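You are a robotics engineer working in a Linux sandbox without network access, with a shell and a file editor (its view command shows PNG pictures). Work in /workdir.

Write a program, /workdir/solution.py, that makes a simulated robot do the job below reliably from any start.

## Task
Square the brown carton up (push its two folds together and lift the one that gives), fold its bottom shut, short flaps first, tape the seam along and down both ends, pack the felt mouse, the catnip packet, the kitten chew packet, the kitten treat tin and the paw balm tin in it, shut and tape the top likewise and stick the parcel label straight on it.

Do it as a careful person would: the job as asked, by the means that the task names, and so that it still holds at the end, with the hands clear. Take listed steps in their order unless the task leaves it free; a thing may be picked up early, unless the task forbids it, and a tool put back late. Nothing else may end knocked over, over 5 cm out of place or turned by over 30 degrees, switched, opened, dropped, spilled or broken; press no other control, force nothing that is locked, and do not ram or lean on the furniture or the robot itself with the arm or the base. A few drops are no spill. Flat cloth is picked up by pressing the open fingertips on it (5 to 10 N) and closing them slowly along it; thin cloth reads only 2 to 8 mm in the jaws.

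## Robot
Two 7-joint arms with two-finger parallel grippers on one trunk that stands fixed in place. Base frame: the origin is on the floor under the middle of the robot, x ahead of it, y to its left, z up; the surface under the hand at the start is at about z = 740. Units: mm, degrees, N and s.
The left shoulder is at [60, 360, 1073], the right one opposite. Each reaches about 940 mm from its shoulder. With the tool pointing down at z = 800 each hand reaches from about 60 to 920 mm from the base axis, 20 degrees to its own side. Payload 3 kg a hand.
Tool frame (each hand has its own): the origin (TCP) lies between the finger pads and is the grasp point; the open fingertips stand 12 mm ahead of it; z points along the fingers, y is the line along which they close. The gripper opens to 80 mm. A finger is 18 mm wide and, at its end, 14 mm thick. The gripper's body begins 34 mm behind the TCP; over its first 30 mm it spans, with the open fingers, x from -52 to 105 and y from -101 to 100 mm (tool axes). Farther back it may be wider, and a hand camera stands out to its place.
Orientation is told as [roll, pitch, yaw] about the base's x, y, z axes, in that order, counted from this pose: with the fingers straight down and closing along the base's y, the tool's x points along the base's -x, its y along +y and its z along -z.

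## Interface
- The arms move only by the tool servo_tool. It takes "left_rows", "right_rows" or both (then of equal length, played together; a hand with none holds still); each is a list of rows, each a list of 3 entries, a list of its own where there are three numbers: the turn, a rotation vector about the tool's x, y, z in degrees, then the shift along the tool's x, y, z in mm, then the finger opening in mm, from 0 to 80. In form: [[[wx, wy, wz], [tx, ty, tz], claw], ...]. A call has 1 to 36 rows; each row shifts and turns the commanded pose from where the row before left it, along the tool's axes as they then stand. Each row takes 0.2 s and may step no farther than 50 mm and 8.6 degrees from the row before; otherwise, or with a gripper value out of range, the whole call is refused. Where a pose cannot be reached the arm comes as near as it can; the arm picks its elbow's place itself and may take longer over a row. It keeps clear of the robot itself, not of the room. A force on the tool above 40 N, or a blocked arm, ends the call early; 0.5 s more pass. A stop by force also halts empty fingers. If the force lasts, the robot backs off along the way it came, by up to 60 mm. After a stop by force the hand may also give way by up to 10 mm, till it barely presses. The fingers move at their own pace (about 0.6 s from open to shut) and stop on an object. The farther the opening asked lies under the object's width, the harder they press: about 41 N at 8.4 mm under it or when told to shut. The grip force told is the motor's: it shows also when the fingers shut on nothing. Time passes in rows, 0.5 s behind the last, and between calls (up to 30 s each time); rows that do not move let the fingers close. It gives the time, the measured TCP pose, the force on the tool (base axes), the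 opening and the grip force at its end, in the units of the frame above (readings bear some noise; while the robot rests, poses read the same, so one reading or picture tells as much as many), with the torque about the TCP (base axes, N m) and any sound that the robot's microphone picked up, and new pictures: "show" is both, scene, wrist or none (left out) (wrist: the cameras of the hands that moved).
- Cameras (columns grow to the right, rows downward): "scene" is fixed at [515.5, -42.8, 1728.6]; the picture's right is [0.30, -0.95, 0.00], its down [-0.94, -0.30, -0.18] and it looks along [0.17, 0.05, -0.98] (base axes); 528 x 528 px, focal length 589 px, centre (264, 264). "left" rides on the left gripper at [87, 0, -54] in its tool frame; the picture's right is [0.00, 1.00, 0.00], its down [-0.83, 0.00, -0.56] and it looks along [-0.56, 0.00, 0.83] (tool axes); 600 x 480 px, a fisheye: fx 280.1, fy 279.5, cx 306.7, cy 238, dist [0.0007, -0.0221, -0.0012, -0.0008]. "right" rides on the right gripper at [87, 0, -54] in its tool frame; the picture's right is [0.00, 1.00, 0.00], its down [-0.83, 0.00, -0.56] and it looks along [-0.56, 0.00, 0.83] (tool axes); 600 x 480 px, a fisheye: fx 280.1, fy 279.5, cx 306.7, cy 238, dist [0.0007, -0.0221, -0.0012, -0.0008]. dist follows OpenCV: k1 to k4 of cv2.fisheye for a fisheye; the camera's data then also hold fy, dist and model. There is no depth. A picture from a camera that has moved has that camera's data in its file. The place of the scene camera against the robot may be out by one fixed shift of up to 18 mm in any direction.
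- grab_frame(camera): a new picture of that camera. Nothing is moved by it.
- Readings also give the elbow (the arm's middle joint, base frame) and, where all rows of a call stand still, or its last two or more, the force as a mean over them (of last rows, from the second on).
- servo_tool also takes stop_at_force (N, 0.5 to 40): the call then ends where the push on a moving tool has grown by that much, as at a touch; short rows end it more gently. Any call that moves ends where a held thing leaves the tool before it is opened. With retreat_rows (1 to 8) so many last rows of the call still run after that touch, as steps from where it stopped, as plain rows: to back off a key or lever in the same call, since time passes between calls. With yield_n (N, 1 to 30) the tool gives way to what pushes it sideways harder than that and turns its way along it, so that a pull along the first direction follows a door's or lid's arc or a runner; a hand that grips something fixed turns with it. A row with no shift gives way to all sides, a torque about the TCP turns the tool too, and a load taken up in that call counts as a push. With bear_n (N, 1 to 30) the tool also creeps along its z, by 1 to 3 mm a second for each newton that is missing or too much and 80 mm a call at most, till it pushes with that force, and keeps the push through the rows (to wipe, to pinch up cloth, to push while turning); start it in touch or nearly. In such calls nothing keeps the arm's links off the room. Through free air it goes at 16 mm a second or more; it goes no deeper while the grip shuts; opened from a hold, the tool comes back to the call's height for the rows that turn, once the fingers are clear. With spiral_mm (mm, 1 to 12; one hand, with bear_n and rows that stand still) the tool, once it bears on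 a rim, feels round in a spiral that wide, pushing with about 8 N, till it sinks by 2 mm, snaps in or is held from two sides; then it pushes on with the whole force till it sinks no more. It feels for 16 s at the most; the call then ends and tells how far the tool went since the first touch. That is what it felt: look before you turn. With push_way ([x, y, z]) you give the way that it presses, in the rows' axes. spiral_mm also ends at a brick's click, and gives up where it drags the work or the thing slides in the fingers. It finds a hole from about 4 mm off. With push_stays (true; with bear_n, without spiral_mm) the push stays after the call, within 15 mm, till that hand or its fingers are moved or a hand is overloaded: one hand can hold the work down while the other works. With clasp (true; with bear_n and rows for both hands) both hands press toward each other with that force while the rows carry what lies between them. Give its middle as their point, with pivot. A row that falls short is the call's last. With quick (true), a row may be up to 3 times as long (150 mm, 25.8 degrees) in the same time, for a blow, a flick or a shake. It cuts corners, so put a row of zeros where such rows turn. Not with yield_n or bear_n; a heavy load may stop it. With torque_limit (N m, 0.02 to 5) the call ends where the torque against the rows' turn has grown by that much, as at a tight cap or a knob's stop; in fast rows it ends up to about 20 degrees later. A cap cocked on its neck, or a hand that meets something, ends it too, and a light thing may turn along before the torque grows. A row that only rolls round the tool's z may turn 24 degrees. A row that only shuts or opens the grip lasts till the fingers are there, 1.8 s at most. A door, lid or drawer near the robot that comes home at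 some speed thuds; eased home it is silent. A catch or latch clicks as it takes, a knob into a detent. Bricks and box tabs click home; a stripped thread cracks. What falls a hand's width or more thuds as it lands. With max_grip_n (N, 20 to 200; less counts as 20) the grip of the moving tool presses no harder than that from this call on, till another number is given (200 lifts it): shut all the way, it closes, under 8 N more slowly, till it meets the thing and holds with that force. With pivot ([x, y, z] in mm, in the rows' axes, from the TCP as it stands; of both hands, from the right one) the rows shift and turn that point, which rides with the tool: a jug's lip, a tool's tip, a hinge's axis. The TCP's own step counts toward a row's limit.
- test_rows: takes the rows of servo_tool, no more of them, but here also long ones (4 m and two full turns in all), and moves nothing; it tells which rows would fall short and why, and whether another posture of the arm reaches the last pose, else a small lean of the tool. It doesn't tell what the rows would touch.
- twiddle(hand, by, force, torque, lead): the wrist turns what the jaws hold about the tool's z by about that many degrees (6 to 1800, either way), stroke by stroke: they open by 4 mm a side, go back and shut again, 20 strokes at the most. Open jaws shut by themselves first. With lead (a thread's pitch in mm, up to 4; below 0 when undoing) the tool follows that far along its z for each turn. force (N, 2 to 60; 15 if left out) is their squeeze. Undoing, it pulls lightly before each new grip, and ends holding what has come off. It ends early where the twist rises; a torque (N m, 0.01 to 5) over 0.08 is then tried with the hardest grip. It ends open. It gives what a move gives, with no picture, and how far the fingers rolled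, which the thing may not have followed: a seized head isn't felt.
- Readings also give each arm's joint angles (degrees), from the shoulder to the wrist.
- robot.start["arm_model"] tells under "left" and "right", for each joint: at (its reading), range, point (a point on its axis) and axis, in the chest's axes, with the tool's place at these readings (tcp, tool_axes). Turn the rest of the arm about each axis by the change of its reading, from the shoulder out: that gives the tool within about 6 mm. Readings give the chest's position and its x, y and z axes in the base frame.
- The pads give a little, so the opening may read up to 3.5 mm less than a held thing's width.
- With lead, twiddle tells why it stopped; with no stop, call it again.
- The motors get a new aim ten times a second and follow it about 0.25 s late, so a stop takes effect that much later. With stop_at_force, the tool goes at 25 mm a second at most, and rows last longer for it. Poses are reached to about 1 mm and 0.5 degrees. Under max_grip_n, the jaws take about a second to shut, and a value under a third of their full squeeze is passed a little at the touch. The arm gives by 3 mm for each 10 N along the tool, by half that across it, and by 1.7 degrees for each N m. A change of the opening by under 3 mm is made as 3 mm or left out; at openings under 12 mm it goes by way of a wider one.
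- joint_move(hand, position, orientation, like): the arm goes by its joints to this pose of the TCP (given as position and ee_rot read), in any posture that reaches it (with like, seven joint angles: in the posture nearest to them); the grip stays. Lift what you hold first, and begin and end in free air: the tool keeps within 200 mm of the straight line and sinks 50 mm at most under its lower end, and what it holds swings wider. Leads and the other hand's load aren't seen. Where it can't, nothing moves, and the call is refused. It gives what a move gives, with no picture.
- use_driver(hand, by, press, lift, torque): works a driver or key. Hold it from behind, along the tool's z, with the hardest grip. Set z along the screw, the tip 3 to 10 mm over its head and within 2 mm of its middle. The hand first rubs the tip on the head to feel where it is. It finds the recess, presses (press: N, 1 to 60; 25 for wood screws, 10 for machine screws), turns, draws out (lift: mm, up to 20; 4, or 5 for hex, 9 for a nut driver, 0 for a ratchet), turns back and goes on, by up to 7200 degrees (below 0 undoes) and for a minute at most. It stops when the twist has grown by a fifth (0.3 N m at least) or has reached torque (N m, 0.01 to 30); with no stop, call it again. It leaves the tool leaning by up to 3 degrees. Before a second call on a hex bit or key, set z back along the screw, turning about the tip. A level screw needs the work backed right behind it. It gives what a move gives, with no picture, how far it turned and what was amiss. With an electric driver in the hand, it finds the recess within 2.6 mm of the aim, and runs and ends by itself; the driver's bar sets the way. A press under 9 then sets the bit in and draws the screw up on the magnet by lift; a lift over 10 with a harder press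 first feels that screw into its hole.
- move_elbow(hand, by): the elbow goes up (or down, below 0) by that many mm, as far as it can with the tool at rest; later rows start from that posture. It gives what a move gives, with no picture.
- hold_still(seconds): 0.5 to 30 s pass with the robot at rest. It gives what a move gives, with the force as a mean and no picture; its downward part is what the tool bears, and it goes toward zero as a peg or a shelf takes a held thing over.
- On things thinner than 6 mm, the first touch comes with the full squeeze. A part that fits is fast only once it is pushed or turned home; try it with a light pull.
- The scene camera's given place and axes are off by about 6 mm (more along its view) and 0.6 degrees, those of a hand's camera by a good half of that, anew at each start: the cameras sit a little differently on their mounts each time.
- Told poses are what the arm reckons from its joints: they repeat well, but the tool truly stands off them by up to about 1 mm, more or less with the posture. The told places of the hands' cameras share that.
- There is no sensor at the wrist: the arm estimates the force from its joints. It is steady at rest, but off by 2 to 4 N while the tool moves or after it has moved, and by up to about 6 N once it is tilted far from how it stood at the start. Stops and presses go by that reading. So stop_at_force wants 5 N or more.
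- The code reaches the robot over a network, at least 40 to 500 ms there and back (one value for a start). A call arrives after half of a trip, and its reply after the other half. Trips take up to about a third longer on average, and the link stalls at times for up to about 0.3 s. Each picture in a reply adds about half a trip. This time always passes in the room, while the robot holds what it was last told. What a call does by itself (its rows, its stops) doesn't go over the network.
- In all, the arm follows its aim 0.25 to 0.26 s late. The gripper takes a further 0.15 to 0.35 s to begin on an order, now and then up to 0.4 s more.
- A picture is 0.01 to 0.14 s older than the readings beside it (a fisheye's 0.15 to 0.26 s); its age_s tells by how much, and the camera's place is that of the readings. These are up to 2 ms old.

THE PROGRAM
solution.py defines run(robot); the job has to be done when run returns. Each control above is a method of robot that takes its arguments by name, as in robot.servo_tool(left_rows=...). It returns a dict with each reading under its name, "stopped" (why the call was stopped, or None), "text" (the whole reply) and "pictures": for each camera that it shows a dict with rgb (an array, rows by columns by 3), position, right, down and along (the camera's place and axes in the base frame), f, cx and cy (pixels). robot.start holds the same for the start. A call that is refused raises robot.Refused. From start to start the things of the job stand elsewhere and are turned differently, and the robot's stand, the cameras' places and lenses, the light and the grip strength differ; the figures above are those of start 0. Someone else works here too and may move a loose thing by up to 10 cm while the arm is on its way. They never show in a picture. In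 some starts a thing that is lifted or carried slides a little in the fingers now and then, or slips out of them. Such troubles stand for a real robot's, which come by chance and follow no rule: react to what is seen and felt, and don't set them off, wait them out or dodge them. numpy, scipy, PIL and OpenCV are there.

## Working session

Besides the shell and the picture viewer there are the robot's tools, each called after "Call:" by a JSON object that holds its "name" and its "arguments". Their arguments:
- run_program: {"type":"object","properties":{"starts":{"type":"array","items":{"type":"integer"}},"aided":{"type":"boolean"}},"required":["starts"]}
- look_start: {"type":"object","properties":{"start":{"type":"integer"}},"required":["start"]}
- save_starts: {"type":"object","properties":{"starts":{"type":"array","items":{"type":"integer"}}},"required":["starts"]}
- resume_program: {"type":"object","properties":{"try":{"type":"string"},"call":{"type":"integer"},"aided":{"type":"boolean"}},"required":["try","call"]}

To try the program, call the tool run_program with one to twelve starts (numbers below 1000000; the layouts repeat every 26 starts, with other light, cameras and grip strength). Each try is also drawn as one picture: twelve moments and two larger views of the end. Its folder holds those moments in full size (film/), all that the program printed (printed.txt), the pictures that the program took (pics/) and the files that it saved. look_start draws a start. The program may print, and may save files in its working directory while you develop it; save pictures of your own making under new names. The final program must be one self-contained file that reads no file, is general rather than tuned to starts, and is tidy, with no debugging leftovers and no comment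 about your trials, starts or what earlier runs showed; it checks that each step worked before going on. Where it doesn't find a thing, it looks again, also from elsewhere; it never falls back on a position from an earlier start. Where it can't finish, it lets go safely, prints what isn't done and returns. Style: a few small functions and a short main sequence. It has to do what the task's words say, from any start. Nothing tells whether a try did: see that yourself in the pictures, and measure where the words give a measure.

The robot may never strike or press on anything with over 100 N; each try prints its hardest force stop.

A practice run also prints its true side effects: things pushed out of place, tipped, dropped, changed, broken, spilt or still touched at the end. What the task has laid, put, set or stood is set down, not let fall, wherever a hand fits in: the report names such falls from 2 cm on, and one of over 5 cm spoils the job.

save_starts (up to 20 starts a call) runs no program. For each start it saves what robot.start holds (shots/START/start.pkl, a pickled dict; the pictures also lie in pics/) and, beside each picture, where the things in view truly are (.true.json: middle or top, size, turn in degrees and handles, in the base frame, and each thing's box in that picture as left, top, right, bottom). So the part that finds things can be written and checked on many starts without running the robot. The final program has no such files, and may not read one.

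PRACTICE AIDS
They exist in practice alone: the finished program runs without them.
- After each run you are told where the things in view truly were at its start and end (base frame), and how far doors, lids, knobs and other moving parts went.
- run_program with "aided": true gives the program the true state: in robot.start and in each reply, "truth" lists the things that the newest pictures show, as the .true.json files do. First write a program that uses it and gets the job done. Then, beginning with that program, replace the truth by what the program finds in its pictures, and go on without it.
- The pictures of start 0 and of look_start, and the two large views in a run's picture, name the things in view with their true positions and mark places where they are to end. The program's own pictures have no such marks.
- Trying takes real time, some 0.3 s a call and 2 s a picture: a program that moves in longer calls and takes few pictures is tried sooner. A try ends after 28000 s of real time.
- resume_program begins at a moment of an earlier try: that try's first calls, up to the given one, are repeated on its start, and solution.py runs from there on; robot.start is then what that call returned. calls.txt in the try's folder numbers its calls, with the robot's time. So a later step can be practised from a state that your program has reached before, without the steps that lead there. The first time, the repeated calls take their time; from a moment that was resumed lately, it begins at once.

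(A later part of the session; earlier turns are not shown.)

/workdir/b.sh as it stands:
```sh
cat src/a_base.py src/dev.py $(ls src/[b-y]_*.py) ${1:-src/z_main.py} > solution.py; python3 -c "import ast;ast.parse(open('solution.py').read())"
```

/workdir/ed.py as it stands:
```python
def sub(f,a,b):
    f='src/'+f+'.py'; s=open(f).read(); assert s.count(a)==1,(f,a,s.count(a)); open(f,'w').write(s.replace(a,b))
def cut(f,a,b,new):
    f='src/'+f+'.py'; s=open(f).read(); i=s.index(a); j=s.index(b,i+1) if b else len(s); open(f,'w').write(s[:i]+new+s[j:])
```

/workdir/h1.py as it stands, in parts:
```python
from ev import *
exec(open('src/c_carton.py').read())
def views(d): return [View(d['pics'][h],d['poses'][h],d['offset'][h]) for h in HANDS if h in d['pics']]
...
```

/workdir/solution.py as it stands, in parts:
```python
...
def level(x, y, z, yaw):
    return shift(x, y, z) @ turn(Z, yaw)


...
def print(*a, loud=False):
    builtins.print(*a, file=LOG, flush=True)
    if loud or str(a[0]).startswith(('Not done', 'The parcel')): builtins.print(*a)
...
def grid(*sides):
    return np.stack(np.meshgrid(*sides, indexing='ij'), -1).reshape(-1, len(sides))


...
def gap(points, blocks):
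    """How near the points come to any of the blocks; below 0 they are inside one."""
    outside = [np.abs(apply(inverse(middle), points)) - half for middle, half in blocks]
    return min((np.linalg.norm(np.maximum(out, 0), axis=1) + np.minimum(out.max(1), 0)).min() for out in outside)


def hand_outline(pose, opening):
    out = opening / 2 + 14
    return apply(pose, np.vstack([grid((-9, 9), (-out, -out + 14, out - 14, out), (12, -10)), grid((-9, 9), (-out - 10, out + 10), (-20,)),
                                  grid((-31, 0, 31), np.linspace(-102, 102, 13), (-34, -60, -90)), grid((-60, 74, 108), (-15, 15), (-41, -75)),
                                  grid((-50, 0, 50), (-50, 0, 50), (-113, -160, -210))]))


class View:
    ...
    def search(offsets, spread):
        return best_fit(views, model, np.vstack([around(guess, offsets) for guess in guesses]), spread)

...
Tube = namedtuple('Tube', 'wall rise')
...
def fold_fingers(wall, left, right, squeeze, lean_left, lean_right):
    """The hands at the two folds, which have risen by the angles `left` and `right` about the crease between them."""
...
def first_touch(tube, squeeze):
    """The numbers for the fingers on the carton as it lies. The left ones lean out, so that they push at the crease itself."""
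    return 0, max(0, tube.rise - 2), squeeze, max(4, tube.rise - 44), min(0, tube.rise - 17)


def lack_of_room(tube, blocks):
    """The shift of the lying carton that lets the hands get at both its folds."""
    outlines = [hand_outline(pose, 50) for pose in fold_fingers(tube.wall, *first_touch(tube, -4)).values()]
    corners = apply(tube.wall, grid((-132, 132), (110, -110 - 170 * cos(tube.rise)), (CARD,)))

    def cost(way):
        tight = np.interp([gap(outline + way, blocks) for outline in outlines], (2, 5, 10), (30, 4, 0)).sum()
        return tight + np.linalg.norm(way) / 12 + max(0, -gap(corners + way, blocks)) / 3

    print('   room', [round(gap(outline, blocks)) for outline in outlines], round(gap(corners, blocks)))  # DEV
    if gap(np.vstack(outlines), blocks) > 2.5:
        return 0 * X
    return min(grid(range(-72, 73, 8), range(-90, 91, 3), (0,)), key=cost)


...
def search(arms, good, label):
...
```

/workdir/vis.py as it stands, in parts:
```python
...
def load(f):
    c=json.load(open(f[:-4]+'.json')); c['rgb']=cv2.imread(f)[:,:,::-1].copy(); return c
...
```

View /workdir/v/a.png

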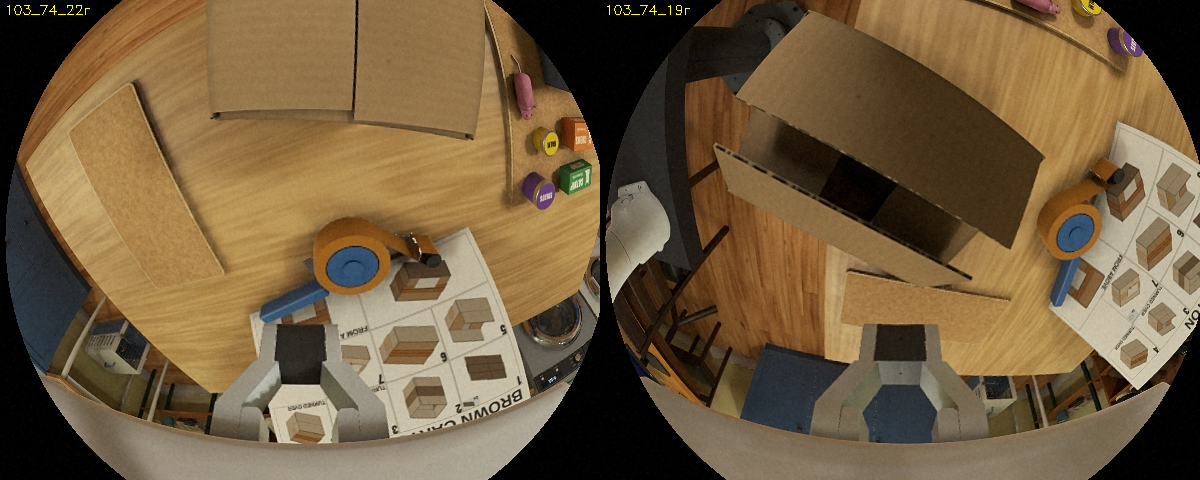

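```bash
cd /workdir && sed -n '/SEE 10 #65/,/STEP.*stand it bottom/p' runs/103_start81/log.txt | cut -c1-150; grep -E "SEE [12] " runs/103_start81/log.txt | cut -c1-120; echo; sed -n '1,/STEP.*stand it bottom/p' runs/092_start29/log.txt | cut -c1-130; grep -h "room \[" runs/10[03]*/log.txt runs/098*/log.txt | sort | uniq | tr -d '\n' | sed 's/ *room//g'
```

```text
SEE 10 #65 t=138 lying carton [671.9 -16.3   7.8  88.2] q0.17 err [-1.1 -0.3  0.8] 
   room [14, -4] 9
   room [14, -4] 9
   way [-72  12   0]
SEE 11 #74 t=159 lying carton [622.5  -1.7   7.8  88.4] q0.17 err [ 1.5  1.3 -0.2] 
   room [2, 2] 20
   way [-56   0   0]
SEE 12 #83 t=180 lying carton [565.5  -1.    8.1  88.3] q0.18 err [-1.5  1.   0.1] 
   room [10, 13] 19
seat 4.0 #86 t=186 l[548.7 120.7 754.6] F[-1.4  1.9  1. ] w50
seat 4.0 #88 t=191 r[ 607.2 -287.6  755.4] F[0.2 0.1 0.9] w50
SEE 13 #98 t=225 lying carton [ 662.7 -100.7   -0.1   16.1] q0.18 err [ 0.7  0.3 -0.1] 
STEP #98 t=225 stand it bottom up
SEE 1 #7 t=5 label [582.4 296.7   0.2] q0.45 err [-0.6 -0.3] 
SEE 2 #8 t=5 tape gun [ 814.5 -410.6   10.4] q0.31 err [-2.8  0.6] 

STEP #0 t=454 pack the felt mouse
SEE 1 #5 t=464 kitten treat tin [835.8 193.2 -42.7] q0.26 err [-0.2  0.2] (0, 837, 313, -89, 0.3, 0.7) (0, 753, 316, 86, 0.27, 0.5
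   choice [180   0   0  12] 15 [835.8 193.2 792. ] 42
SEE 2 #9 t=470 kitten treat tin [837.5 192.5 -45. ] q0.25 err [ 1.5 -0.5] (0, 837, 192, -45, 0.25, 0.6) (0, 837, 192, -43, 0.24, 0
   choice [180   0   0  12] 15 [837.5 192.5 792. ] 42
   grip 50.2 18.5
   #16 NOTE stopped in row 4 (left hand): the held thing left the tool; the commanded pose is now the measured one
FAILED #16 t=483 stopped in row 4 (left hand): the held thing left the tool; the commanded pose is now the  | move:148 < pick:1206
end #16 t=483 l[818.5 210.5 887.5] F[0.4 1.1 0.1] w45 q[  2  48  11  78  -1  45 -36] r[ 640.2 -479.3 1080. ] F[ 2.1  1.2 -0.5] w0 
SEE 3 #19 t=483 failed None q0.00 err  
While trying to pack the felt mouse: stopped in row 4 (left hand): the held thing left the tool; the commanded pose is now the mea
STEP #25 t=496 pack the felt mouse
SEE 4 #30 t=504 paw balm tin [755.7 216.2   0. ] q0.18 err [-0.3  1.2] (0, 837, 313, -88, 0.31, 0.7) (0, 753, 316, -93, 0.26, 0.5)
   choice [195   0   0  12] 9 [755.7 216.2 778. ] 28
SEE 5 #34 t=509 paw balm tin [756.9 215.    0. ] q0.21 err [ 0.9 -0. ] (0, 757, 215, 22, 0.21, 0.8) (0, 757, 215, 0, 0.21, 0.7) 
   choice [180   0   0  12] 7 [756.9 215.  778. ] 28
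   grip 41.9 18.4
   #43 NOTE stopped in row 7 (left hand): the force on the tool passed its limit at 102 N (the readings are from after the stop); 
FAILED #43 t=526 stopped in row 7 (left hand): the force on the tool passed its limit at 102 N (the reading | move:148 < go:153 < 
end #43 t=526 l[673.8 454.5 846.8] F[ 0.  -0.7  3.1] w42 q[ -8  28   0 121   0  19  -8] r[ 640.1 -480.  1079.4] F[ 0.1  1.2 -0.4] 
SEE 6 #46 t=526 failed None q0.00 err  
While trying to pack the felt mouse: stopped in row 7 (left hand): the force on the tool passed its limit at 102 N (the readings a
   #51 NOTE heard: thud
STEP #53 t=540 pack the felt mouse
SEE 7 #58 t=548 kitten chew packet [752.8 315.3  86.7] q0.27 err [0.8 0.3] (0, 835, 312, -89, 0.31, 0.7) (0, 753, 315, 87, 0.27, 0
   choice [  0 -30   0  25] 7 [752.8 315.3 784. ] 34
SEE 8 #62 t=555 kitten chew packet [753.  315.8  86.9] q0.24 err [1.  0.8] (0, 753, 316, 87, 0.24, 0.7) (0, 753, 314, 87, 0.23, 0.
   choice [  0 -30   0  25] 7 [753.  315.8 784. ] 34
FAILED #65 t=560 the hand met something on its way to the kitten chew packet | pick:1198 < scatter:1461 < pack:1470
end #65 t=560 l[758.8 331.1 798.2] F[ 1.1 -0.1  2.3] w72 q[ -20   60   26   71   -3   67 -125] r[ 639.9 -479.8 1079.1] F[ 1.5 -0.4
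SEE 9 #68 t=560 failed None q0.00 err  
While trying to pack the felt mouse: the hand met something on its way to the kitten chew packet.
STEP #73 t=574 pack the felt mouse
SEE 10 #78 t=581 catnip packet [836.2 313.  -88.8] q0.31 err [ 0.2 -0. ] (0, 836, 313, -89, 0.31, 0.7) (0, 753, 316, -92, 0.27, 0.
   choice [180   0   0   0] 10 [836.2 313.  782. ] 32
SEE 11 #82 t=588 catnip packet [836.  311.5 -88.6] q0.32 err [ 0.  -1.5] (0, 836, 311, -89, 0.32, 0.7) (0, 836, 312, -89, 0.32, 0.
   choice [180   0   0   0] 10 [836.  311.5 782. ] 32
   grip 43.6 10.8
   #88 NOTE stopped in row 4 (left hand): the held thing left the tool; the commanded pose is now the measured one
FAILED #88 t=598 stopped in row 4 (left hand): the held thing left the tool; the commanded pose is now the  | move:148 < pick:1205
end #88 t=598 l[836.5 319.6 814.7] F[0.7 0.7 0.1] w40 q[ -8  64  18  58 -19  61 -78] r[ 639.4 -479.9 1079.2] F[ 1.1  1.5 -0.2] w14
SEE 12 #91 t=598 failed None q0.00 err  
While trying to pack the felt mouse: stopped in row 4 (left hand): the held thing left the tool; the commanded pose is now the mea
   #95 NOTE left hand out of reach, approached as far as the arm can: row 14 (row 14: the arm is stretched; short by 9.0 mm and 0.
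STEP #96 t=611 pack the felt mouse
SEE 13 #102 t=619 felt mouse [681. 174.   0.] q0.12 err [20.  1.] 
   choice [180 -20   0 -10] 6 [681. 174. 775.] 25
SEE 14 #106 t=623 felt mouse [680. 173.   0.] q0.00 err [19.  0.] 
   choice [180 -20   0   0] 6 [680. 173. 775.] 25
   grip 16.8 17.6
SEE 15 #116 t=640 carton [ 582.8 -115.4  -20.3   -2.1   -0.5   -0.2   -1.5  -30.5] q0.21 err [ 0.3  0.  -0.3  0.1] bt-30 fb90 ft0 
rest 774.0 #119 t=651 l[ 575.6 -138.7  773.8] F[-0.9 -0.2  0. ] w17 q[ 27  56  22  82 -25  47 -53]
swept #124 t=660 l[ 576.2 -139.7  777.2] F[-0.2  1.3 -0.5] w80 q[ 27  55  22  82 -24  47 -54]
SEE 16 #129 t=666 carton [ 586.3 -118.4  -20.2   -2.2   -1.2   -0.4   -1.6  -30. ] q0.21 err [ 0.9 -0.1 -0.2  0.2] bt-30 fb90 ft0 
   packed felt[ 76.   4. -72.] y-102 t175
   in box felt mouse 1500
STEP #130 t=666 pack the catnip packet
SEE 17 #136 t=674 catnip packet [836.3 312.7 -89. ] q0.31 err [ 0.3 -0.3] (0, 836, 313, -89, 0.31, 0.7) (0, 752, 316, 87, 0.26, 0.
   choice [180   0   0   0] 11 [836.3 312.7 782. ] 32
SEE 18 #140 t=680 catnip packet [836.3 311.2 -89. ] q0.33 err [ 0.3 -1.8] (0, 836, 311, -89, 0.33, 0.7) (0, 836, 311, -89, 0.32, 0
   choice [180   0   0   0] 11 [836.3 311.2 782. ] 32
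   grip 43.6 11.2
   #146 NOTE stopped in row 4 (left hand): the held thing left the tool; the commanded pose is now the measured one
FAILED #146 t=690 stopped in row 4 (left hand): the held thing left the tool; the commanded pose is now the  | move:148 < pick:120
end #146 t=690 l[835.6 319.4 814.7] F[ 0.6 -0.4 -0.6] w40 q[ -4  63  12  59 -13  60 -81] r[ 640.2 -480.1 1079.3] F[ 0.5  0.4 -0.9]
SEE 19 #149 t=690 failed None q0.00 err  
While trying to pack the catnip packet: stopped in row 4 (left hand): the held thing left the tool; the commanded pose is now the 
STEP #154 t=704 pack the catnip packet
SEE 20 #158 t=712 carton [ 586.  -119.4  -20.    -2.    -1.6   -0.2   -1.2  -30.4] q0.21 err [ 0.6 -1.1 -0.   0.4] bt-30 fb90 ft0 
   packed felt[ 76.   5. -72.] y-102 t175
   in box catnip packet 0
SEE 21 #161 t=719 carton [ 585.2 -118.1  -20.2   -1.8   -1.5   -0.2   -1.2  -31.3] q0.20 err [-0.2  0.2 -0.2  0.6] bb90 bt-30 fb90
   packed felt[ 77.   4. -72.] y-102 t175
   in box catnip packet 0
SEE 22 #166 t=724 catnip packet [836.6 311.9 -88.8] q0.31 err [ 0.6 -1.1] (0, 837, 312, -89, 0.31, 0.7) (0, 753, 317, -93, 0.26, 0
   choice [180   0   0   0] 11 [836.6 311.9 782. ] 32
SEE 23 #170 t=731 catnip packet [836.9 311.4 -89.3] q0.33 err [ 0.9 -1.6] (0, 837, 311, -89, 0.33, 0.7) (0, 837, 312, -89, 0.33, 0
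   choice [180   0   0   0] 11 [836.9 311.4 782. ] 32
   grip 43.6 10.6
SEE 24 #179 t=748 carton [ 586.3 -119.9  -20.    -2.    -2.7   -1.    -0.5  -30.1] q0.19 err [ 0.9 -1.6 -0.   0.3] bt-30 fb90 ft0 
rest 780.1 #182 t=759 l[ 550.7 -128.7  779.8] F[ 1.5 -0.3 -0.5] w44 q[ 30  68  22  54 -11  84 -63]
swept #187 t=770 l[ 574.5 -137.3  777. ] F[1.  0.1 0.6] w80 q[ 30  54  18  83 -21  46 -55]
SEE 25 #192 t=777 carton [ 586.9 -118.2  -20.2   -2.    -1.7   -0.2   -1.8  -30.1] q0.20 err [ 1.5  0.1 -0.2  0.3] bt-30 fb90 ft0 
   packed felt[ 76.   3. -72.] y-102 t175 catnip[-82. -30. -69.] y-110 t0
   in box catnip packet 2860
STEP #193 t=777 pack the kitten chew packet
SEE 26 #199 t=784 kitten chew packet [752.5 315.2  86.9] q0.27 err [0.5 0.2] (0, 753, 315, 87, 0.27, 0.4) (0, 834, 206, -40, 0.26,
   choice [ 0  0 10  0] 5 [752.5 315.2 784. ] 34
SEE 27 #203 t=790 kitten chew packet [751.9 313.9  86.9] q0.30 err [-0.1 -1.1] (0, 752, 314, 87, 0.3, 0.6) (0, 752, 314, 87, 0.29,
   choice [ 0  0 10  0] 5 [751.9 313.9 784. ] 34
   grip 51.5 17.6
   #209 NOTE stopped in row 4 (left hand): the held thing left the tool; the commanded pose is now the measured one
FAILED #209 t=801 stopped in row 4 (left hand): the held thing left the tool; the commanded pose is now the  | move:148 < pick:120
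end #209 t=801 l[759.4 320.7 813.6] F[-0.2  0.7  0. ] w46 q[ -4  52  10  77  -9  62 -85] r[ 639.9 -480.1 1079.8] F[1.  1.4 0.6] w1
SEE 28 #212 t=801 failed None q0.00 err  
While trying to pack the kitten chew packet: stopped in row 4 (left hand): the held thing left the tool; the commanded pose is now
STEP #217 t=814 pack the kitten chew packet
SEE 29 #221 t=822 carton [ 586.2 -117.9  -20.    -2.1   -1.1    0.4   -1.   -31.1] q0.23 err [0.9 0.4 0.  0.2] bt-30 fb90 ft0 lt0 
   packed felt[ 76.   3. -72.] y-102 t175 catnip[-81. -29. -69.] y-110 t0
   in box kitten chew packet 8
   #223 tight left [ 49  33 -10  85  -2  66 111] travel
SEE 30 #224 t=828 carton [ 584.  -116.5  -20.4   -1.8   -0.6   -1.1   -1.1  -31. ] q0.21 err [-1.3  1.8 -0.4  0.5] bb90 bt-30 fb90
   packed felt[ 79.   3. -72.] y-102 t175 catnip[-78. -31. -69.] y-110 t0
   in box kitten chew packet 0
SEE 31 #229 t=833 kitten chew packet [750.6 315.1 -92.9] q0.27 err [0.6 1.1] (0, 751, 315, -93, 0.27, 0.5) (0, 834, 205, -40, 0.26
   choice [180 -20  10  12] 6 [750.6 315.1 784. ] 34
SEE 32 #233 t=840 kitten chew packet [749.9 313.7  86.7] q0.28 err [-0.1 -0.3] (0, 750, 314, 87, 0.28, 0.7) (0, 750, 313, -93, 0.2
   choice [  0 -20  10  12] 6 [749.9 313.7 784. ] 34
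   grip 50.8 13.5
   #240 NOTE stopped in row 7 (left hand): the held thing left the tool; the commanded pose is now the measured one
FAILED #240 t=853 stopped in row 7 (left hand): the held thing left the tool; the commanded pose is now the  | move:148 < pick:120
end #240 t=853 l[780.4 336.7 950. ] F[0.3 1.1 0.4] w45 q[  -8   50   14   60   -3   85 -109] r[ 640.1 -480.  1079.8] F[ 0.9  1.  -
SEE 33 #243 t=853 failed None q0.00 err  
While trying to pack the kitten chew packet: stopped in row 7 (left hand): the held thing left the tool; the commanded pose is now
   #247 NOTE left hand out of reach, approached as far as the arm can: row 6 (row 6: the arm is stretched; short by 5.0 mm and 0.0
STEP #248 t=864 pack the kitten chew packet
SEE 34 #252 t=872 carton [ 586.  -118.6  -20.    -2.3   -1.4   -0.2   -1.4  -30.8] q0.22 err [ 0.6 -0.3  0.   0. ] bt-30 fb90 ft0 
   packed felt[ 76.   4. -72.] y-102 t175 catnip[-81. -29. -69.] y-110 t0
   in box kitten chew packet 0
SEE 35 #255 t=878 carton [ 585.4 -118.3  -20.2   -2.5   -1.9    0.1   -0.5  -31.7] q0.22 err [-0.  -0.  -0.2 -0.1] bb90 bt-30 fb90
   packed felt[ 77.   4. -72.] y-102 t175 catnip[-80. -29. -70.] y-110 t0
   in box kitten chew packet 0
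SEE 36 #260 t=884 kitten chew packet [768.6 340.6  67.1] q0.23 err [-0.4  0.6] (0, 835, 206, -38, 0.26, 0.6) (0, 769, 341, 67, 0.2
   choice [ 0  0  0 12] 8 [768.6 340.6 784. ] 34
SEE 37 #264 t=891 kitten chew packet [769.1 338.8  67.6] q0.35 err [ 0.1 -1.2] (0, 769, 339, 68, 0.35, 0.6) (0, 769, 339, 67, 0.35
   choice [ 0  0 -5 12] 7 [769.1 338.8 784. ] 34
   grip 50.5 14.4
SEE 38 #273 t=909 carton [ 586.8 -118.9  -20.1   -2.2   -2.2   -0.2   -1.5  -30.3] q0.19 err [ 1.4 -0.5 -0.1  0.2] bt-30 fb90 ft0 
rest 774.0 #276 t=922 l[ 577.8 -147.3  779.7] F[-1. -1.  0.] w50 q[ 28  55  20  84 -13  42 -62]
SEE 39 #282 t=929 carton [ 587.6 -116.   -19.9   -2.2   -1.8   -0.6   -1.6  -29.9] q0.20 err [ 0.5 -0.7  0.1  0.3] bt-30 fb90 ft0 
   packed felt[ 77.   3. -72.] y-102 t175 catnip[-81. -30. -70.] y-109 t0 chew[  1. -37. -72.] y-109 t0
   in box kitten chew packet 3080
STEP #283 t=929 pack the kitten treat tin
SEE 40 #289 t=936 kitten treat tin [833.8 205.4 -42.6] q0.26 err [ 0.8 -0.6] (0, 834, 205, -43, 0.26, 0.6) (1, 833, 206, -13, 0.13
   choice [180   0   0  12] 19 [833.8 205.4 792. ] 42
SEE 41 #293 t=941 kitten treat tin [834.8 205.3 -45. ] q0.24 err [ 1.8 -0.7] (0, 835, 205, -45, 0.24, 0.7) (0, 834, 205, -42, 0.24
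   choice [180   0   0  12] 19 [834.8 205.3 792. ] 42
   grip 49.8 18.2
   #301 tight left [ 49  34 -10  83  -6  68 113] travel
SEE 42 #302 t=958 carton [ 583.8 -114.3  -20.4   -2.4   -0.3   -1.1    1.3  -31.3] q0.18 err [-3.3  0.9 -0.4  0.1] bb90 bt-30 ft0 
rest 786.7 #305 t=969 l[572.  -76.4 785.9] F[ 0.7  1.6 -1.3] w50 q[ 44  63  -6  58   2  86 108]
   #308 tight left [ 50  49 -11  84  -4  53 115] make_room
swept #310 t=978 l[594.9 -84.8 776.9] F[ 0.1  0.1 -0.2] w68 q[ 55  53 -17  85   3  49 112]
SEE 43 #315 t=985 carton [ 584.9 -119.8  -21.5   -2.3   -0.5   -3.     1.8  -30.3] q0.22 err [-2.   2.  -0.5  0.1] bb90 bt-29 ft-1
   packed felt[ 80.   4. -72.] y-103 t175 catnip[-78. -31. -69.] y-111 t0 chew[  5. -37. -71.] y-110 t0 treat[-80.  38. -64.] y28 
   in box kitten treat tin 932
STEP #316 t=985 pack the paw balm tin
SEE 44 #322 t=991 paw balm tin None q0.12 err  tilt 180
SEE 45 #324 t=995 paw balm tin None q0.12 err  tilt 180
SEE 46 #326 t=998 paw balm tin [602.8 464.6  -0. ] q0.19 err [ 1.8 -2.4] (0, 603, 465, 0, 0.19, 0.5) (1, 595, 470, 54, 0.14, 0.5) 
   choice [135   0   0  12] 27 [602.8 464.6 768. ] 28
SEE 47 #330 t=1007 paw balm tin None q0.12 err  (1, 611, 444, 85, 0.05, 0.0) (0, 606, 443, 0, 0.04, 0.0) tilt 180
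SEE 48 #332 t=1009 paw balm tin None q0.12 err  (0, 601, 467, -1, 0.05, 0.1) (1, 594, 467, 142, 0.04, 0.1) tilt 180
SEE 49 #334 t=1012 paw balm tin None q0.12 err  (0, 603, 467, 0, 0.12, 0.6) (0, 603, 467, 0, 0.11, 0.6) tilt 180
FAILED #334 t=1012 the paw balm tin cannot be found | find:433 < see:1178 < home_in:440 < pick:1191 < pack:1272 < pack:1471
end #334 t=1012 l[611.1 486.2 963.5] F[-0.3 -0.5 -0.1] w64 q[-11   8  -4 127  16  40 -72] r[ 640.4 -480.2 1080.6] F[0.9 0.7 0.4] w
SEE 50 #337 t=1012 failed None q0.00 err  
While trying to pack the paw balm tin: the paw balm tin cannot be found.
STEP #342 t=1023 pack the paw balm tin
   #345 tight left [ 34  34  11  83 -18  69 119] travel
SEE 51 #346 t=1031 carton [ 584.4 -119.3  -21.5   -2.3   -1.    -4.     0.1  -28.9] q0.20 err [-2.5  2.5 -0.5  0. ] bb90 bt-29 ft-
   packed felt[ 81.   3. -72.] y-103 t175 catnip[-77. -31. -69.] y-111 t0 chew[  6. -37. -71.] y-110 t0 treat[-80.  38. -64.] y28 
   in box paw balm tin 0
SEE 52 #349 t=1037 carton [ 587.9 -122.5  -21.    -2.    -2.    -1.7   -2.4  -30.6] q0.20 err [ 1.  -0.7 -0.   0.3] bb90 bt-29 fb9
   packed felt[ 77.   4. -72.] y-103 t175 catnip[-82. -29. -70.] y-111 t0 chew[  1. -36. -72.] y-110 t0 treat[-84.  40. -64.] y28 
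   in box paw balm tin 12
SEE 53 #354 t=1043 paw balm tin None q0.12 err  tilt 180
SEE 54 #356 t=1046 paw balm tin None q0.12 err  tilt 180
SEE 55 #358 t=1050 paw balm tin [603.4 465.9  13.3] q0.20 err [ 2.4 -1.1] (0, 603, 466, 13, 0.2, 0.4) (1, 595, 471, 55, 0.14, 0.4)
   choice [120   0   0  12] 30 [603.4 465.9 768. ] 28
SEE 56 #362 t=1058 paw balm tin None q0.12 err  (0, 614, 470, 13, 0.01, 0.0) (1, 603, 466, 73, 0.01, 0.0) tilt 180
SEE 57 #364 t=1060 paw balm tin None q0.12 err  (1, 596, 468, -4, 0.05, 0.0) (0, 591, 475, 13, 0.03, 0.0) tilt 180
SEE 58 #366 t=1063 paw balm tin None q0.12 err  (0, 602, 468, 0, 0.11, 0.5) (0, 603, 468, 13, 0.11, 0.5) tilt 180
FAILED #366 t=1063 the paw balm tin cannot be found | find:433 < see:1178 < home_in:440 < pick:1191 < pack:1272 < pack:1471
end #366 t=1063 l[612.9 487.1 963.2] F[-0.2  0.4  0.1] w64 q[-54  11  40 126   5  39 -66] r[ 639.5 -479.7 1080.5] F[ 0.5  1.  -0.8
SEE 59 #369 t=1063 failed None q0.00 err  
While trying to pack the paw balm tin: the paw balm tin cannot be found.
STEP #374 t=1074 pack the paw balm tin
   #377 tight left [ 35  35  10  81 -18  70 119] travel
SEE 60 #378 t=1082 carton [ 583.1 -121.9  -21.9   -2.1    0.4   -1.8    0.9  -32.5] q0.21 err [-3.8 -0.1 -0.9  0.2] bb90 bt-29 ft-
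   packed felt[ 81.   7. -72.] y-103 t175 catnip[-77. -29. -69.] y-111 t0 chew[  6. -34. -71.] y-110 t0 treat[-80.  40. -64.] y28 
   in box paw balm tin 0
SEE 61 #381 t=1088 carton [ 587.9 -121.7  -20.6   -1.9   -1.9   -2.    -2.7  -28.9] q0.21 err [1.  0.1 0.4 0.5] bb90 bt-29 fb90 ft
   packed felt[ 77.   3. -72.] y-103 t175 catnip[-82. -29. -70.] y-111 t0 chew[  1. -36. -72.] y-110 t0 treat[-83.  40. -64.] y28 
   in box paw balm tin 0
SEE 62 #386 t=1094 paw balm tin None q0.12 err  tilt 180
SEE 63 #388 t=1097 paw balm tin None q0.12 err  tilt 180
SEE 64 #390 t=1101 paw balm tin [603.3 465.6   6.7] q0.19 err [ 2.3 -1.4] (0, 603, 466, 7, 0.19, 0.5) (1, 597, 469, 54, 0.14, 0.4)
   choice [120   0   0  12] 42 [603.3 465.6 768. ] 28
SEE 65 #394 t=1108 paw balm tin None q0.12 err  (1, 599, 464, -162, 0.02, 0.0) (0, 600, 458, 7, 0.01, 0.0) tilt 180
SEE 66 #396 t=1110 paw balm tin None q0.12 err  (1, 610, 465, -94, 0.05, 0.0) (0, 614, 463, 7, 0.04, 0.0) tilt 180
SEE 67 #398 t=1112 paw balm tin None q0.12 err  (0, 603, 467, 0, 0.06, 0.3) (0, 603, 467, 7, 0.06, 0.3) tilt 180
FAILED #398 t=1112 the paw balm tin cannot be found | find:433 < see:1178 < home_in:440 < pick:1191 < pack:1272 < pack:1471
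end #398 t=1112 l[617.  489.4 962.2] F[-1.7 -0.1 -0.3] w64 q[-53  13  39 124   5  41 -73] r[ 639.8 -480.  1079.4] F[ 1.2  1.4 -0.6
SEE 68 #401 t=1112 failed None q0.00 err  
While trying to pack the paw balm tin: the paw balm tin cannot be found.
STEP #406 t=1124 pack the paw balm tin
   #409 tight left [ 35  34   9  82 -17  69 119] travel
SEE 69 #410 t=1133 carton [ 584.4 -119.   -21.7   -2.8   -0.6   -3.     0.6  -30.4] q0.23 err [-2.5  2.8 -0.7 -0.5] bb90 bt-29 ft-
   packed felt[ 81.   3. -72.] y-103 t175 catnip[-77. -32. -69.] y-111 t0 chew[  6. -37. -71.] y-110 t0 treat[-80.  37. -64.] y28 
   in box paw balm tin 0
SEE 70 #413 t=1140 carton [ 588.5 -121.6  -21.    -2.1   -2.    -1.8   -2.5  -30.2] q0.21 err [1.6 0.2 0.  0.2] bb90 bt-29 fb90 ft
   packed felt[ 76.   3. -72.] y-103 t175 catnip[-82. -30. -70.] y-111 t0 chew[  1. -37. -72.] y-110 t0 treat[-84.  39. -64.] y28 
   in box paw balm tin 0
SEE 71 #418 t=1145 paw balm tin None q0.12 err  tilt 180
SEE 72 #420 t=1149 paw balm tin None q0.12 err  tilt 180
SEE 73 #422 t=1152 paw balm tin [602.7 464.2   9.9] q0.19 err [ 1.7 -2.8] (0, 603, 464, 10, 0.19, 0.5) (1, 597, 471, 47, 0.13, 0.5
   choice [120   0   0  12] 36 [602.7 464.2 768. ] 28
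   #425 NOTE stopped in row 4 (left hand): the force on the tool passed its limit at 56 N (the readings are from after the stop); 
FAILED #425 t=1160 stopped in row 4 (left hand): the force on the tool passed its limit at 56 N (the readings | move:148 < go:153 
end #425 t=1160 l[584.1 487.7 893. ] F[-1.3 -0.9  3.8] w63 q[-51  16  35 133   4  29 -71] r[ 639.9 -480.2 1079.9] F[ 1.3  1.6 -1.3
SEE 74 #428 t=1160 failed None q0.00 err  
While trying to pack the paw balm tin: stopped in row 4 (left hand): the force on the tool passed its limit at 56 N (the readings 
STEP #433 t=1172 pack the paw balm tin
   #436 tight left [ 34  35  10  81 -18  70 119] travel
SEE 75 #437 t=1180 carton [ 585.1 -119.   -21.3   -1.7   -0.7   -3.4   -0.5  -29.3] q0.20 err [-1.8  2.8 -0.3  0.6] bb90 bt-29 ft-
   packed felt[ 80.   3. -72.] y-103 t175 catnip[-78. -32. -70.] y-111 t0 chew[  5. -38. -72.] y-110 t0 treat[-80.  37. -64.] y28 
   in box paw balm tin 0
SEE 76 #440 t=1186 carton [ 588.5 -120.6  -20.9   -2.    -1.7   -2.1   -2.9  -29.5] q0.21 err [1.7 1.2 0.1 0.3] bb90 bt-29 fb90 ft
   packed felt[ 77.   2. -72.] y-103 t175 catnip[-82. -31. -69.] y-111 t0 chew[  1. -38. -71.] y-110 t0 treat[-84.  38. -64.] y28 
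   in box paw balm tin 0
SEE 77 #445 t=1191 paw balm tin None q0.12 err  tilt 180
SEE 78 #447 t=1195 paw balm tin None q0.12 err  tilt 180
SEE 79 #449 t=1198 paw balm tin [603.7 465.5   7.2] q0.19 err [ 2.7 -1.5] (0, 604, 466, 7, 0.19, 0.5) (1, 596, 472, 48, 0.15, 0.4)
   choice [120   0   0  12] 41 [603.7 465.5 768. ] 28
SEE 80 #453 t=1207 paw balm tin None q0.12 err  (0, 590, 451, 7, 0.02, 0.0) (1, 601, 470, 135, 0.01, 0.0) tilt 180
SEE 81 #455 t=1209 paw balm tin None q0.12 err  (1, 610, 466, 90, 0.05, 0.0) (0, 613, 463, 7, 0.04, 0.0) tilt 180
SEE 82 #457 t=1211 paw balm tin None q0.12 err  (1, 605, 442, 6, 0.09, 0.3) (0, 603, 467, 0, 0.07, 0.3) tilt 180
FAILED #457 t=1211 the paw balm tin cannot be found | find:433 < see:1178 < home_in:440 < pick:1191 < pack:1272 < pack:1471
end #457 t=1211 l[614.8 488.9 962.2] F[-1.3 -0.1 -0.4] w64 q[-54  12  39 125   5  41 -72] r[ 639.6 -479.7 1079.7] F[ 0.9 -0.6 -0.2
SEE 83 #460 t=1211 failed None q0.00 err  
While trying to pack the paw balm tin: the paw balm tin cannot be found.
STEP #465 t=1222 pack the paw balm tin
   #468 tight left [ 34  34  10  82 -18  70 119] travel
SEE 84 #469 t=1231 carton [ 584.3 -120.2  -21.6   -2.3   -0.    -3.     0.7  -31. ] q0.22 err [-2.5  1.6 -0.6  0.1] bb90 bt-29 ft-
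   packed felt[ 81.   4. -72.] y-103 t175 catnip[-78. -30. -70.] y-111 t0 chew[  5. -36. -72.] y-110 t0 treat[-80.  38. -64.] y28 
   in box paw balm tin 0
SEE 85 #472 t=1238 carton [ 588.4 -121.8  -21.    -2.    -2.    -1.9   -2.7  -30.3] q0.22 err [ 1.5  0.  -0.   0.4] bb90 bt-29 fb9
   packed felt[ 76.   3. -72.] y-103 t175 catnip[-82. -30. -69.] y-111 t0 chew[  1. -36. -71.] y-110 t0 treat[-84.  39. -64.] y28 
   in box paw balm tin 4
SEE 86 #477 t=1243 paw balm tin None q0.12 err  tilt 180
SEE 87 #479 t=1246 paw balm tin None q0.12 err  tilt 180
SEE 88 #481 t=1250 paw balm tin [603.7 466.9  -6.3] q0.17 err [ 2.7 -0.1] (0, 604, 467, -6, 0.17, 0.5) (1, 596, 472, 50, 0.13, 0.4
   choice [135   0   0  12] 39 [603.7 466.9 768. ] 28
SEE 89 #485 t=1258 paw balm tin None q0.12 err  (0, 598, 452, -6, 0.02, 0.0) (1, 603, 464, 41, 0.01, 0.0) tilt 180
SEE 90 #487 t=1259 paw balm tin None q0.12 err  (1, 615, 465, 89, 0.05, 0.0) (0, 619, 464, -6, 0.04, 0.0) tilt 180
SEE 91 #489 t=1261 paw balm tin None q0.12 err  (0, 601, 468, 0, 0.08, 0.3) (0, 601, 468, -6, 0.07, 0.3) tilt 180
FAILED #489 t=1261 the paw balm tin cannot be found | find:433 < see:1178 < home_in:440 < pick:1191 < pack:1272 < pack:1471
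end #489 t=1261 l[614.5 490.4 963.2] F[-0.7 -0.5 -0.1] w64 q[-54  12  39 125   5  41 -71] r[ 640.2 -480.1 1079.5] F[2.2 1.7 0.1] w
SEE 92 #492 t=1261 failed None q0.00 err  
While trying to pack the paw balm tin: the paw balm tin cannot be found.
STEP #497 t=1273 pack the paw balm tin
   #500 tight left [ 34  35  11  81 -19  70 119] travel
SEE 93 #501 t=1281 carton [ 584.3 -120.7  -21.9   -2.6   -0.2   -2.7    0.2  -31.5] q0.21 err [-2.6  1.1 -0.9 -0.3] bb90 bt-29 ft-
   packed felt[ 81.   5. -72.] y-103 t175 catnip[-78. -31. -69.] y-111 t0 chew[  5. -36. -71.] y-110 t0 treat[-80.  38. -64.] y28 
   in box paw balm tin 0
SEE 94 #504 t=1287 carton [ 588.2 -121.8  -20.8   -1.8   -1.9   -1.9   -2.6  -30. ] q0.21 err [ 1.3 -0.   0.2  0.6] bb90 bt-29 fb9
   packed felt[ 77.   3. -72.] y-103 t175 catnip[-82. -29. -69.] y-111 t0 chew[  1. -36. -71.] y-110 t0 treat[-84.  40. -64.] y28 
   in box paw balm tin 0
SEE 95 #509 t=1292 paw balm tin None q0.12 err  tilt 180
SEE 96 #511 t=1296 paw balm tin None q0.12 err  tilt 180
SEE 97 #513 t=1299 paw balm tin [603.3 465.3  13.7] q0.17 err [ 2.3 -1.7] (0, 603, 465, 14, 0.17, 0.5) (1, 595, 471, 54, 0.12, 0.4
   choice [120   0   0  12] 29 [603.3 465.3 768. ] 28
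SEE 98 #517 t=1307 paw balm tin None q0.12 err  (0, 617, 473, 14, 0.01, 0.0) (1, 610, 462, 102, 0.0, 0.0) tilt 180
SEE 99 #519 t=1308 paw balm tin None q0.12 err  (1, 598, 472, 31, 0.05, 0.0) (0, 601, 467, 14, 0.04, 0.0) tilt 180
SEE 100 #521 t=1310 paw balm tin None q0.12 err  (0, 603, 468, 0, 0.12, 0.5) (0, 602, 468, 14, 0.12, 0.5) tilt 180
FAILED #521 t=1310 the paw balm tin cannot be found | find:433 < see:1178 < home_in:440 < pick:1191 < pack:1272 < pack:1471
end #521 t=1310 l[613.  487.  963.1] F[-0.8  0.2  0.3] w64 q[-53  11  38 126   6  39 -66] r[ 640.1 -480.  1080. ] F[ 1.5 -0.1 -0.1
SEE 101 #524 t=1310 failed None q0.00 err  
While trying to pack the paw balm tin: the paw balm tin cannot be found.
Not done: pack the paw balm tin.
 [-1, 47] 4 [-10, 46] 15 [-2, 4] 7 [1, 10] 17 [10, 11] 2 [10, 13] 19 [10, 30] 21 [10, 36] 15 [10, 38] 17 [10, 3] 9 [10, 4] 8 [11, 61] 39 [12, 32] 8 [12, 33] 9 [13, 29] 36 [13, 30] 37 [14, -4] -6 [14, -4] 10 [14, -4] 12 [14, -4] 9 [14, -5] 9 [14, -6] 8 [14, 31] 23 [14, 33] 23 [14, 33] 25 [14, 39] 39 [15, 19] 34 [15, 38] 40 [2, 20] 12 [2, 2] 20 [23, 48] 4 [23, 48] 5 [25, 10] 36 [26, 9] 36 [28, 12] -4 [28, 13] -3 [3, 12] -3 [3, 4] -1 [3, 56] 15 [4, 11] -2 [4, 2] -6 [4, 55] 15 [6, 9] 16 [7, 52] -1 [8, 52] -1 [9, 13] -5 [9, 13] -6 [9, 17] 30 [9, 18] 30 [9, 38] 6 [9, 49] 12 [9, 50] 12 [9, 58] 18 [9, 60] 18 [9, 63] 38
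```

```bash
cd /workdir
cat > e1.py <<'E'
from ed import *
sub('c_carton',"(2, 5, 10), (30, 4, 0)).sum()","(-1, 2, 5, 10), (90, 30, 4, 0)).sum()")
sub('c_carton',"grid(range(-72, 73, 8), range(-90, 91, 3), (0,))","grid(range(-112, 73, 8), range(-90, 91, 3), (0,))")
E
python3 e1.py; sh b.sh; cat > k42.py <<'E'
import pickle,glob,re,numpy as np
import solution as S
for d in sorted(glob.glob('runs/10[03]_*')+glob.glob('runs/098_*')):
    L=open(d+'/log.txt').read(); n=re.search(r'STEP #(\d+) t=\d+ square',L)[1]
    st=pickle.load(open('%s/ck%s.pkl'%(d,n),'rb'))[1]
    x,y,yaw,sk=map(float,re.search(r'lying carton \[(.*?)\]',L)[1].split())
    t=S.Tube(S.level(x,y,740,yaw),90-sk); w=S.lack_of_room(t,st['blocks'])
    if w.any(): print(d[-2:],(x,y,yaw),w,re.search(r'way (\[.*\])',L)[1],[round(S.gap(S.hand_outline(p,50)+w,st['blocks'])) for p in S.fold_fingers(t.wall,*S.first_touch(t,-4)).values()])
E
python3 k42.py
```

```text
68 (723.6, -46.2, 5.9) [72 -3  0] [72 -3  0] [10, 8]
72 (671.8, -26.7, -0.8) [16 33  0] [16 33  0] [6, 9]
74 (674.8, -37.8, 3.7) [  0 -24   0] [  0 -24   0] [12, 22]
75 (631.8, 7.0, 12.1) [  0 -15   0] [  0 -15   0] [10, 32]
81 (675.7, -16.5, 7.3) [-112   15    0] [0 0 0] [10, 13]
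83 (713.9, -49.9, 8.6) [ 0 -9  0] [ 0 -9  0] [11, 11]
84 (719.3, 2.5, -15.9) [-96   0   0] [-72   0   0] [4, 6]
```

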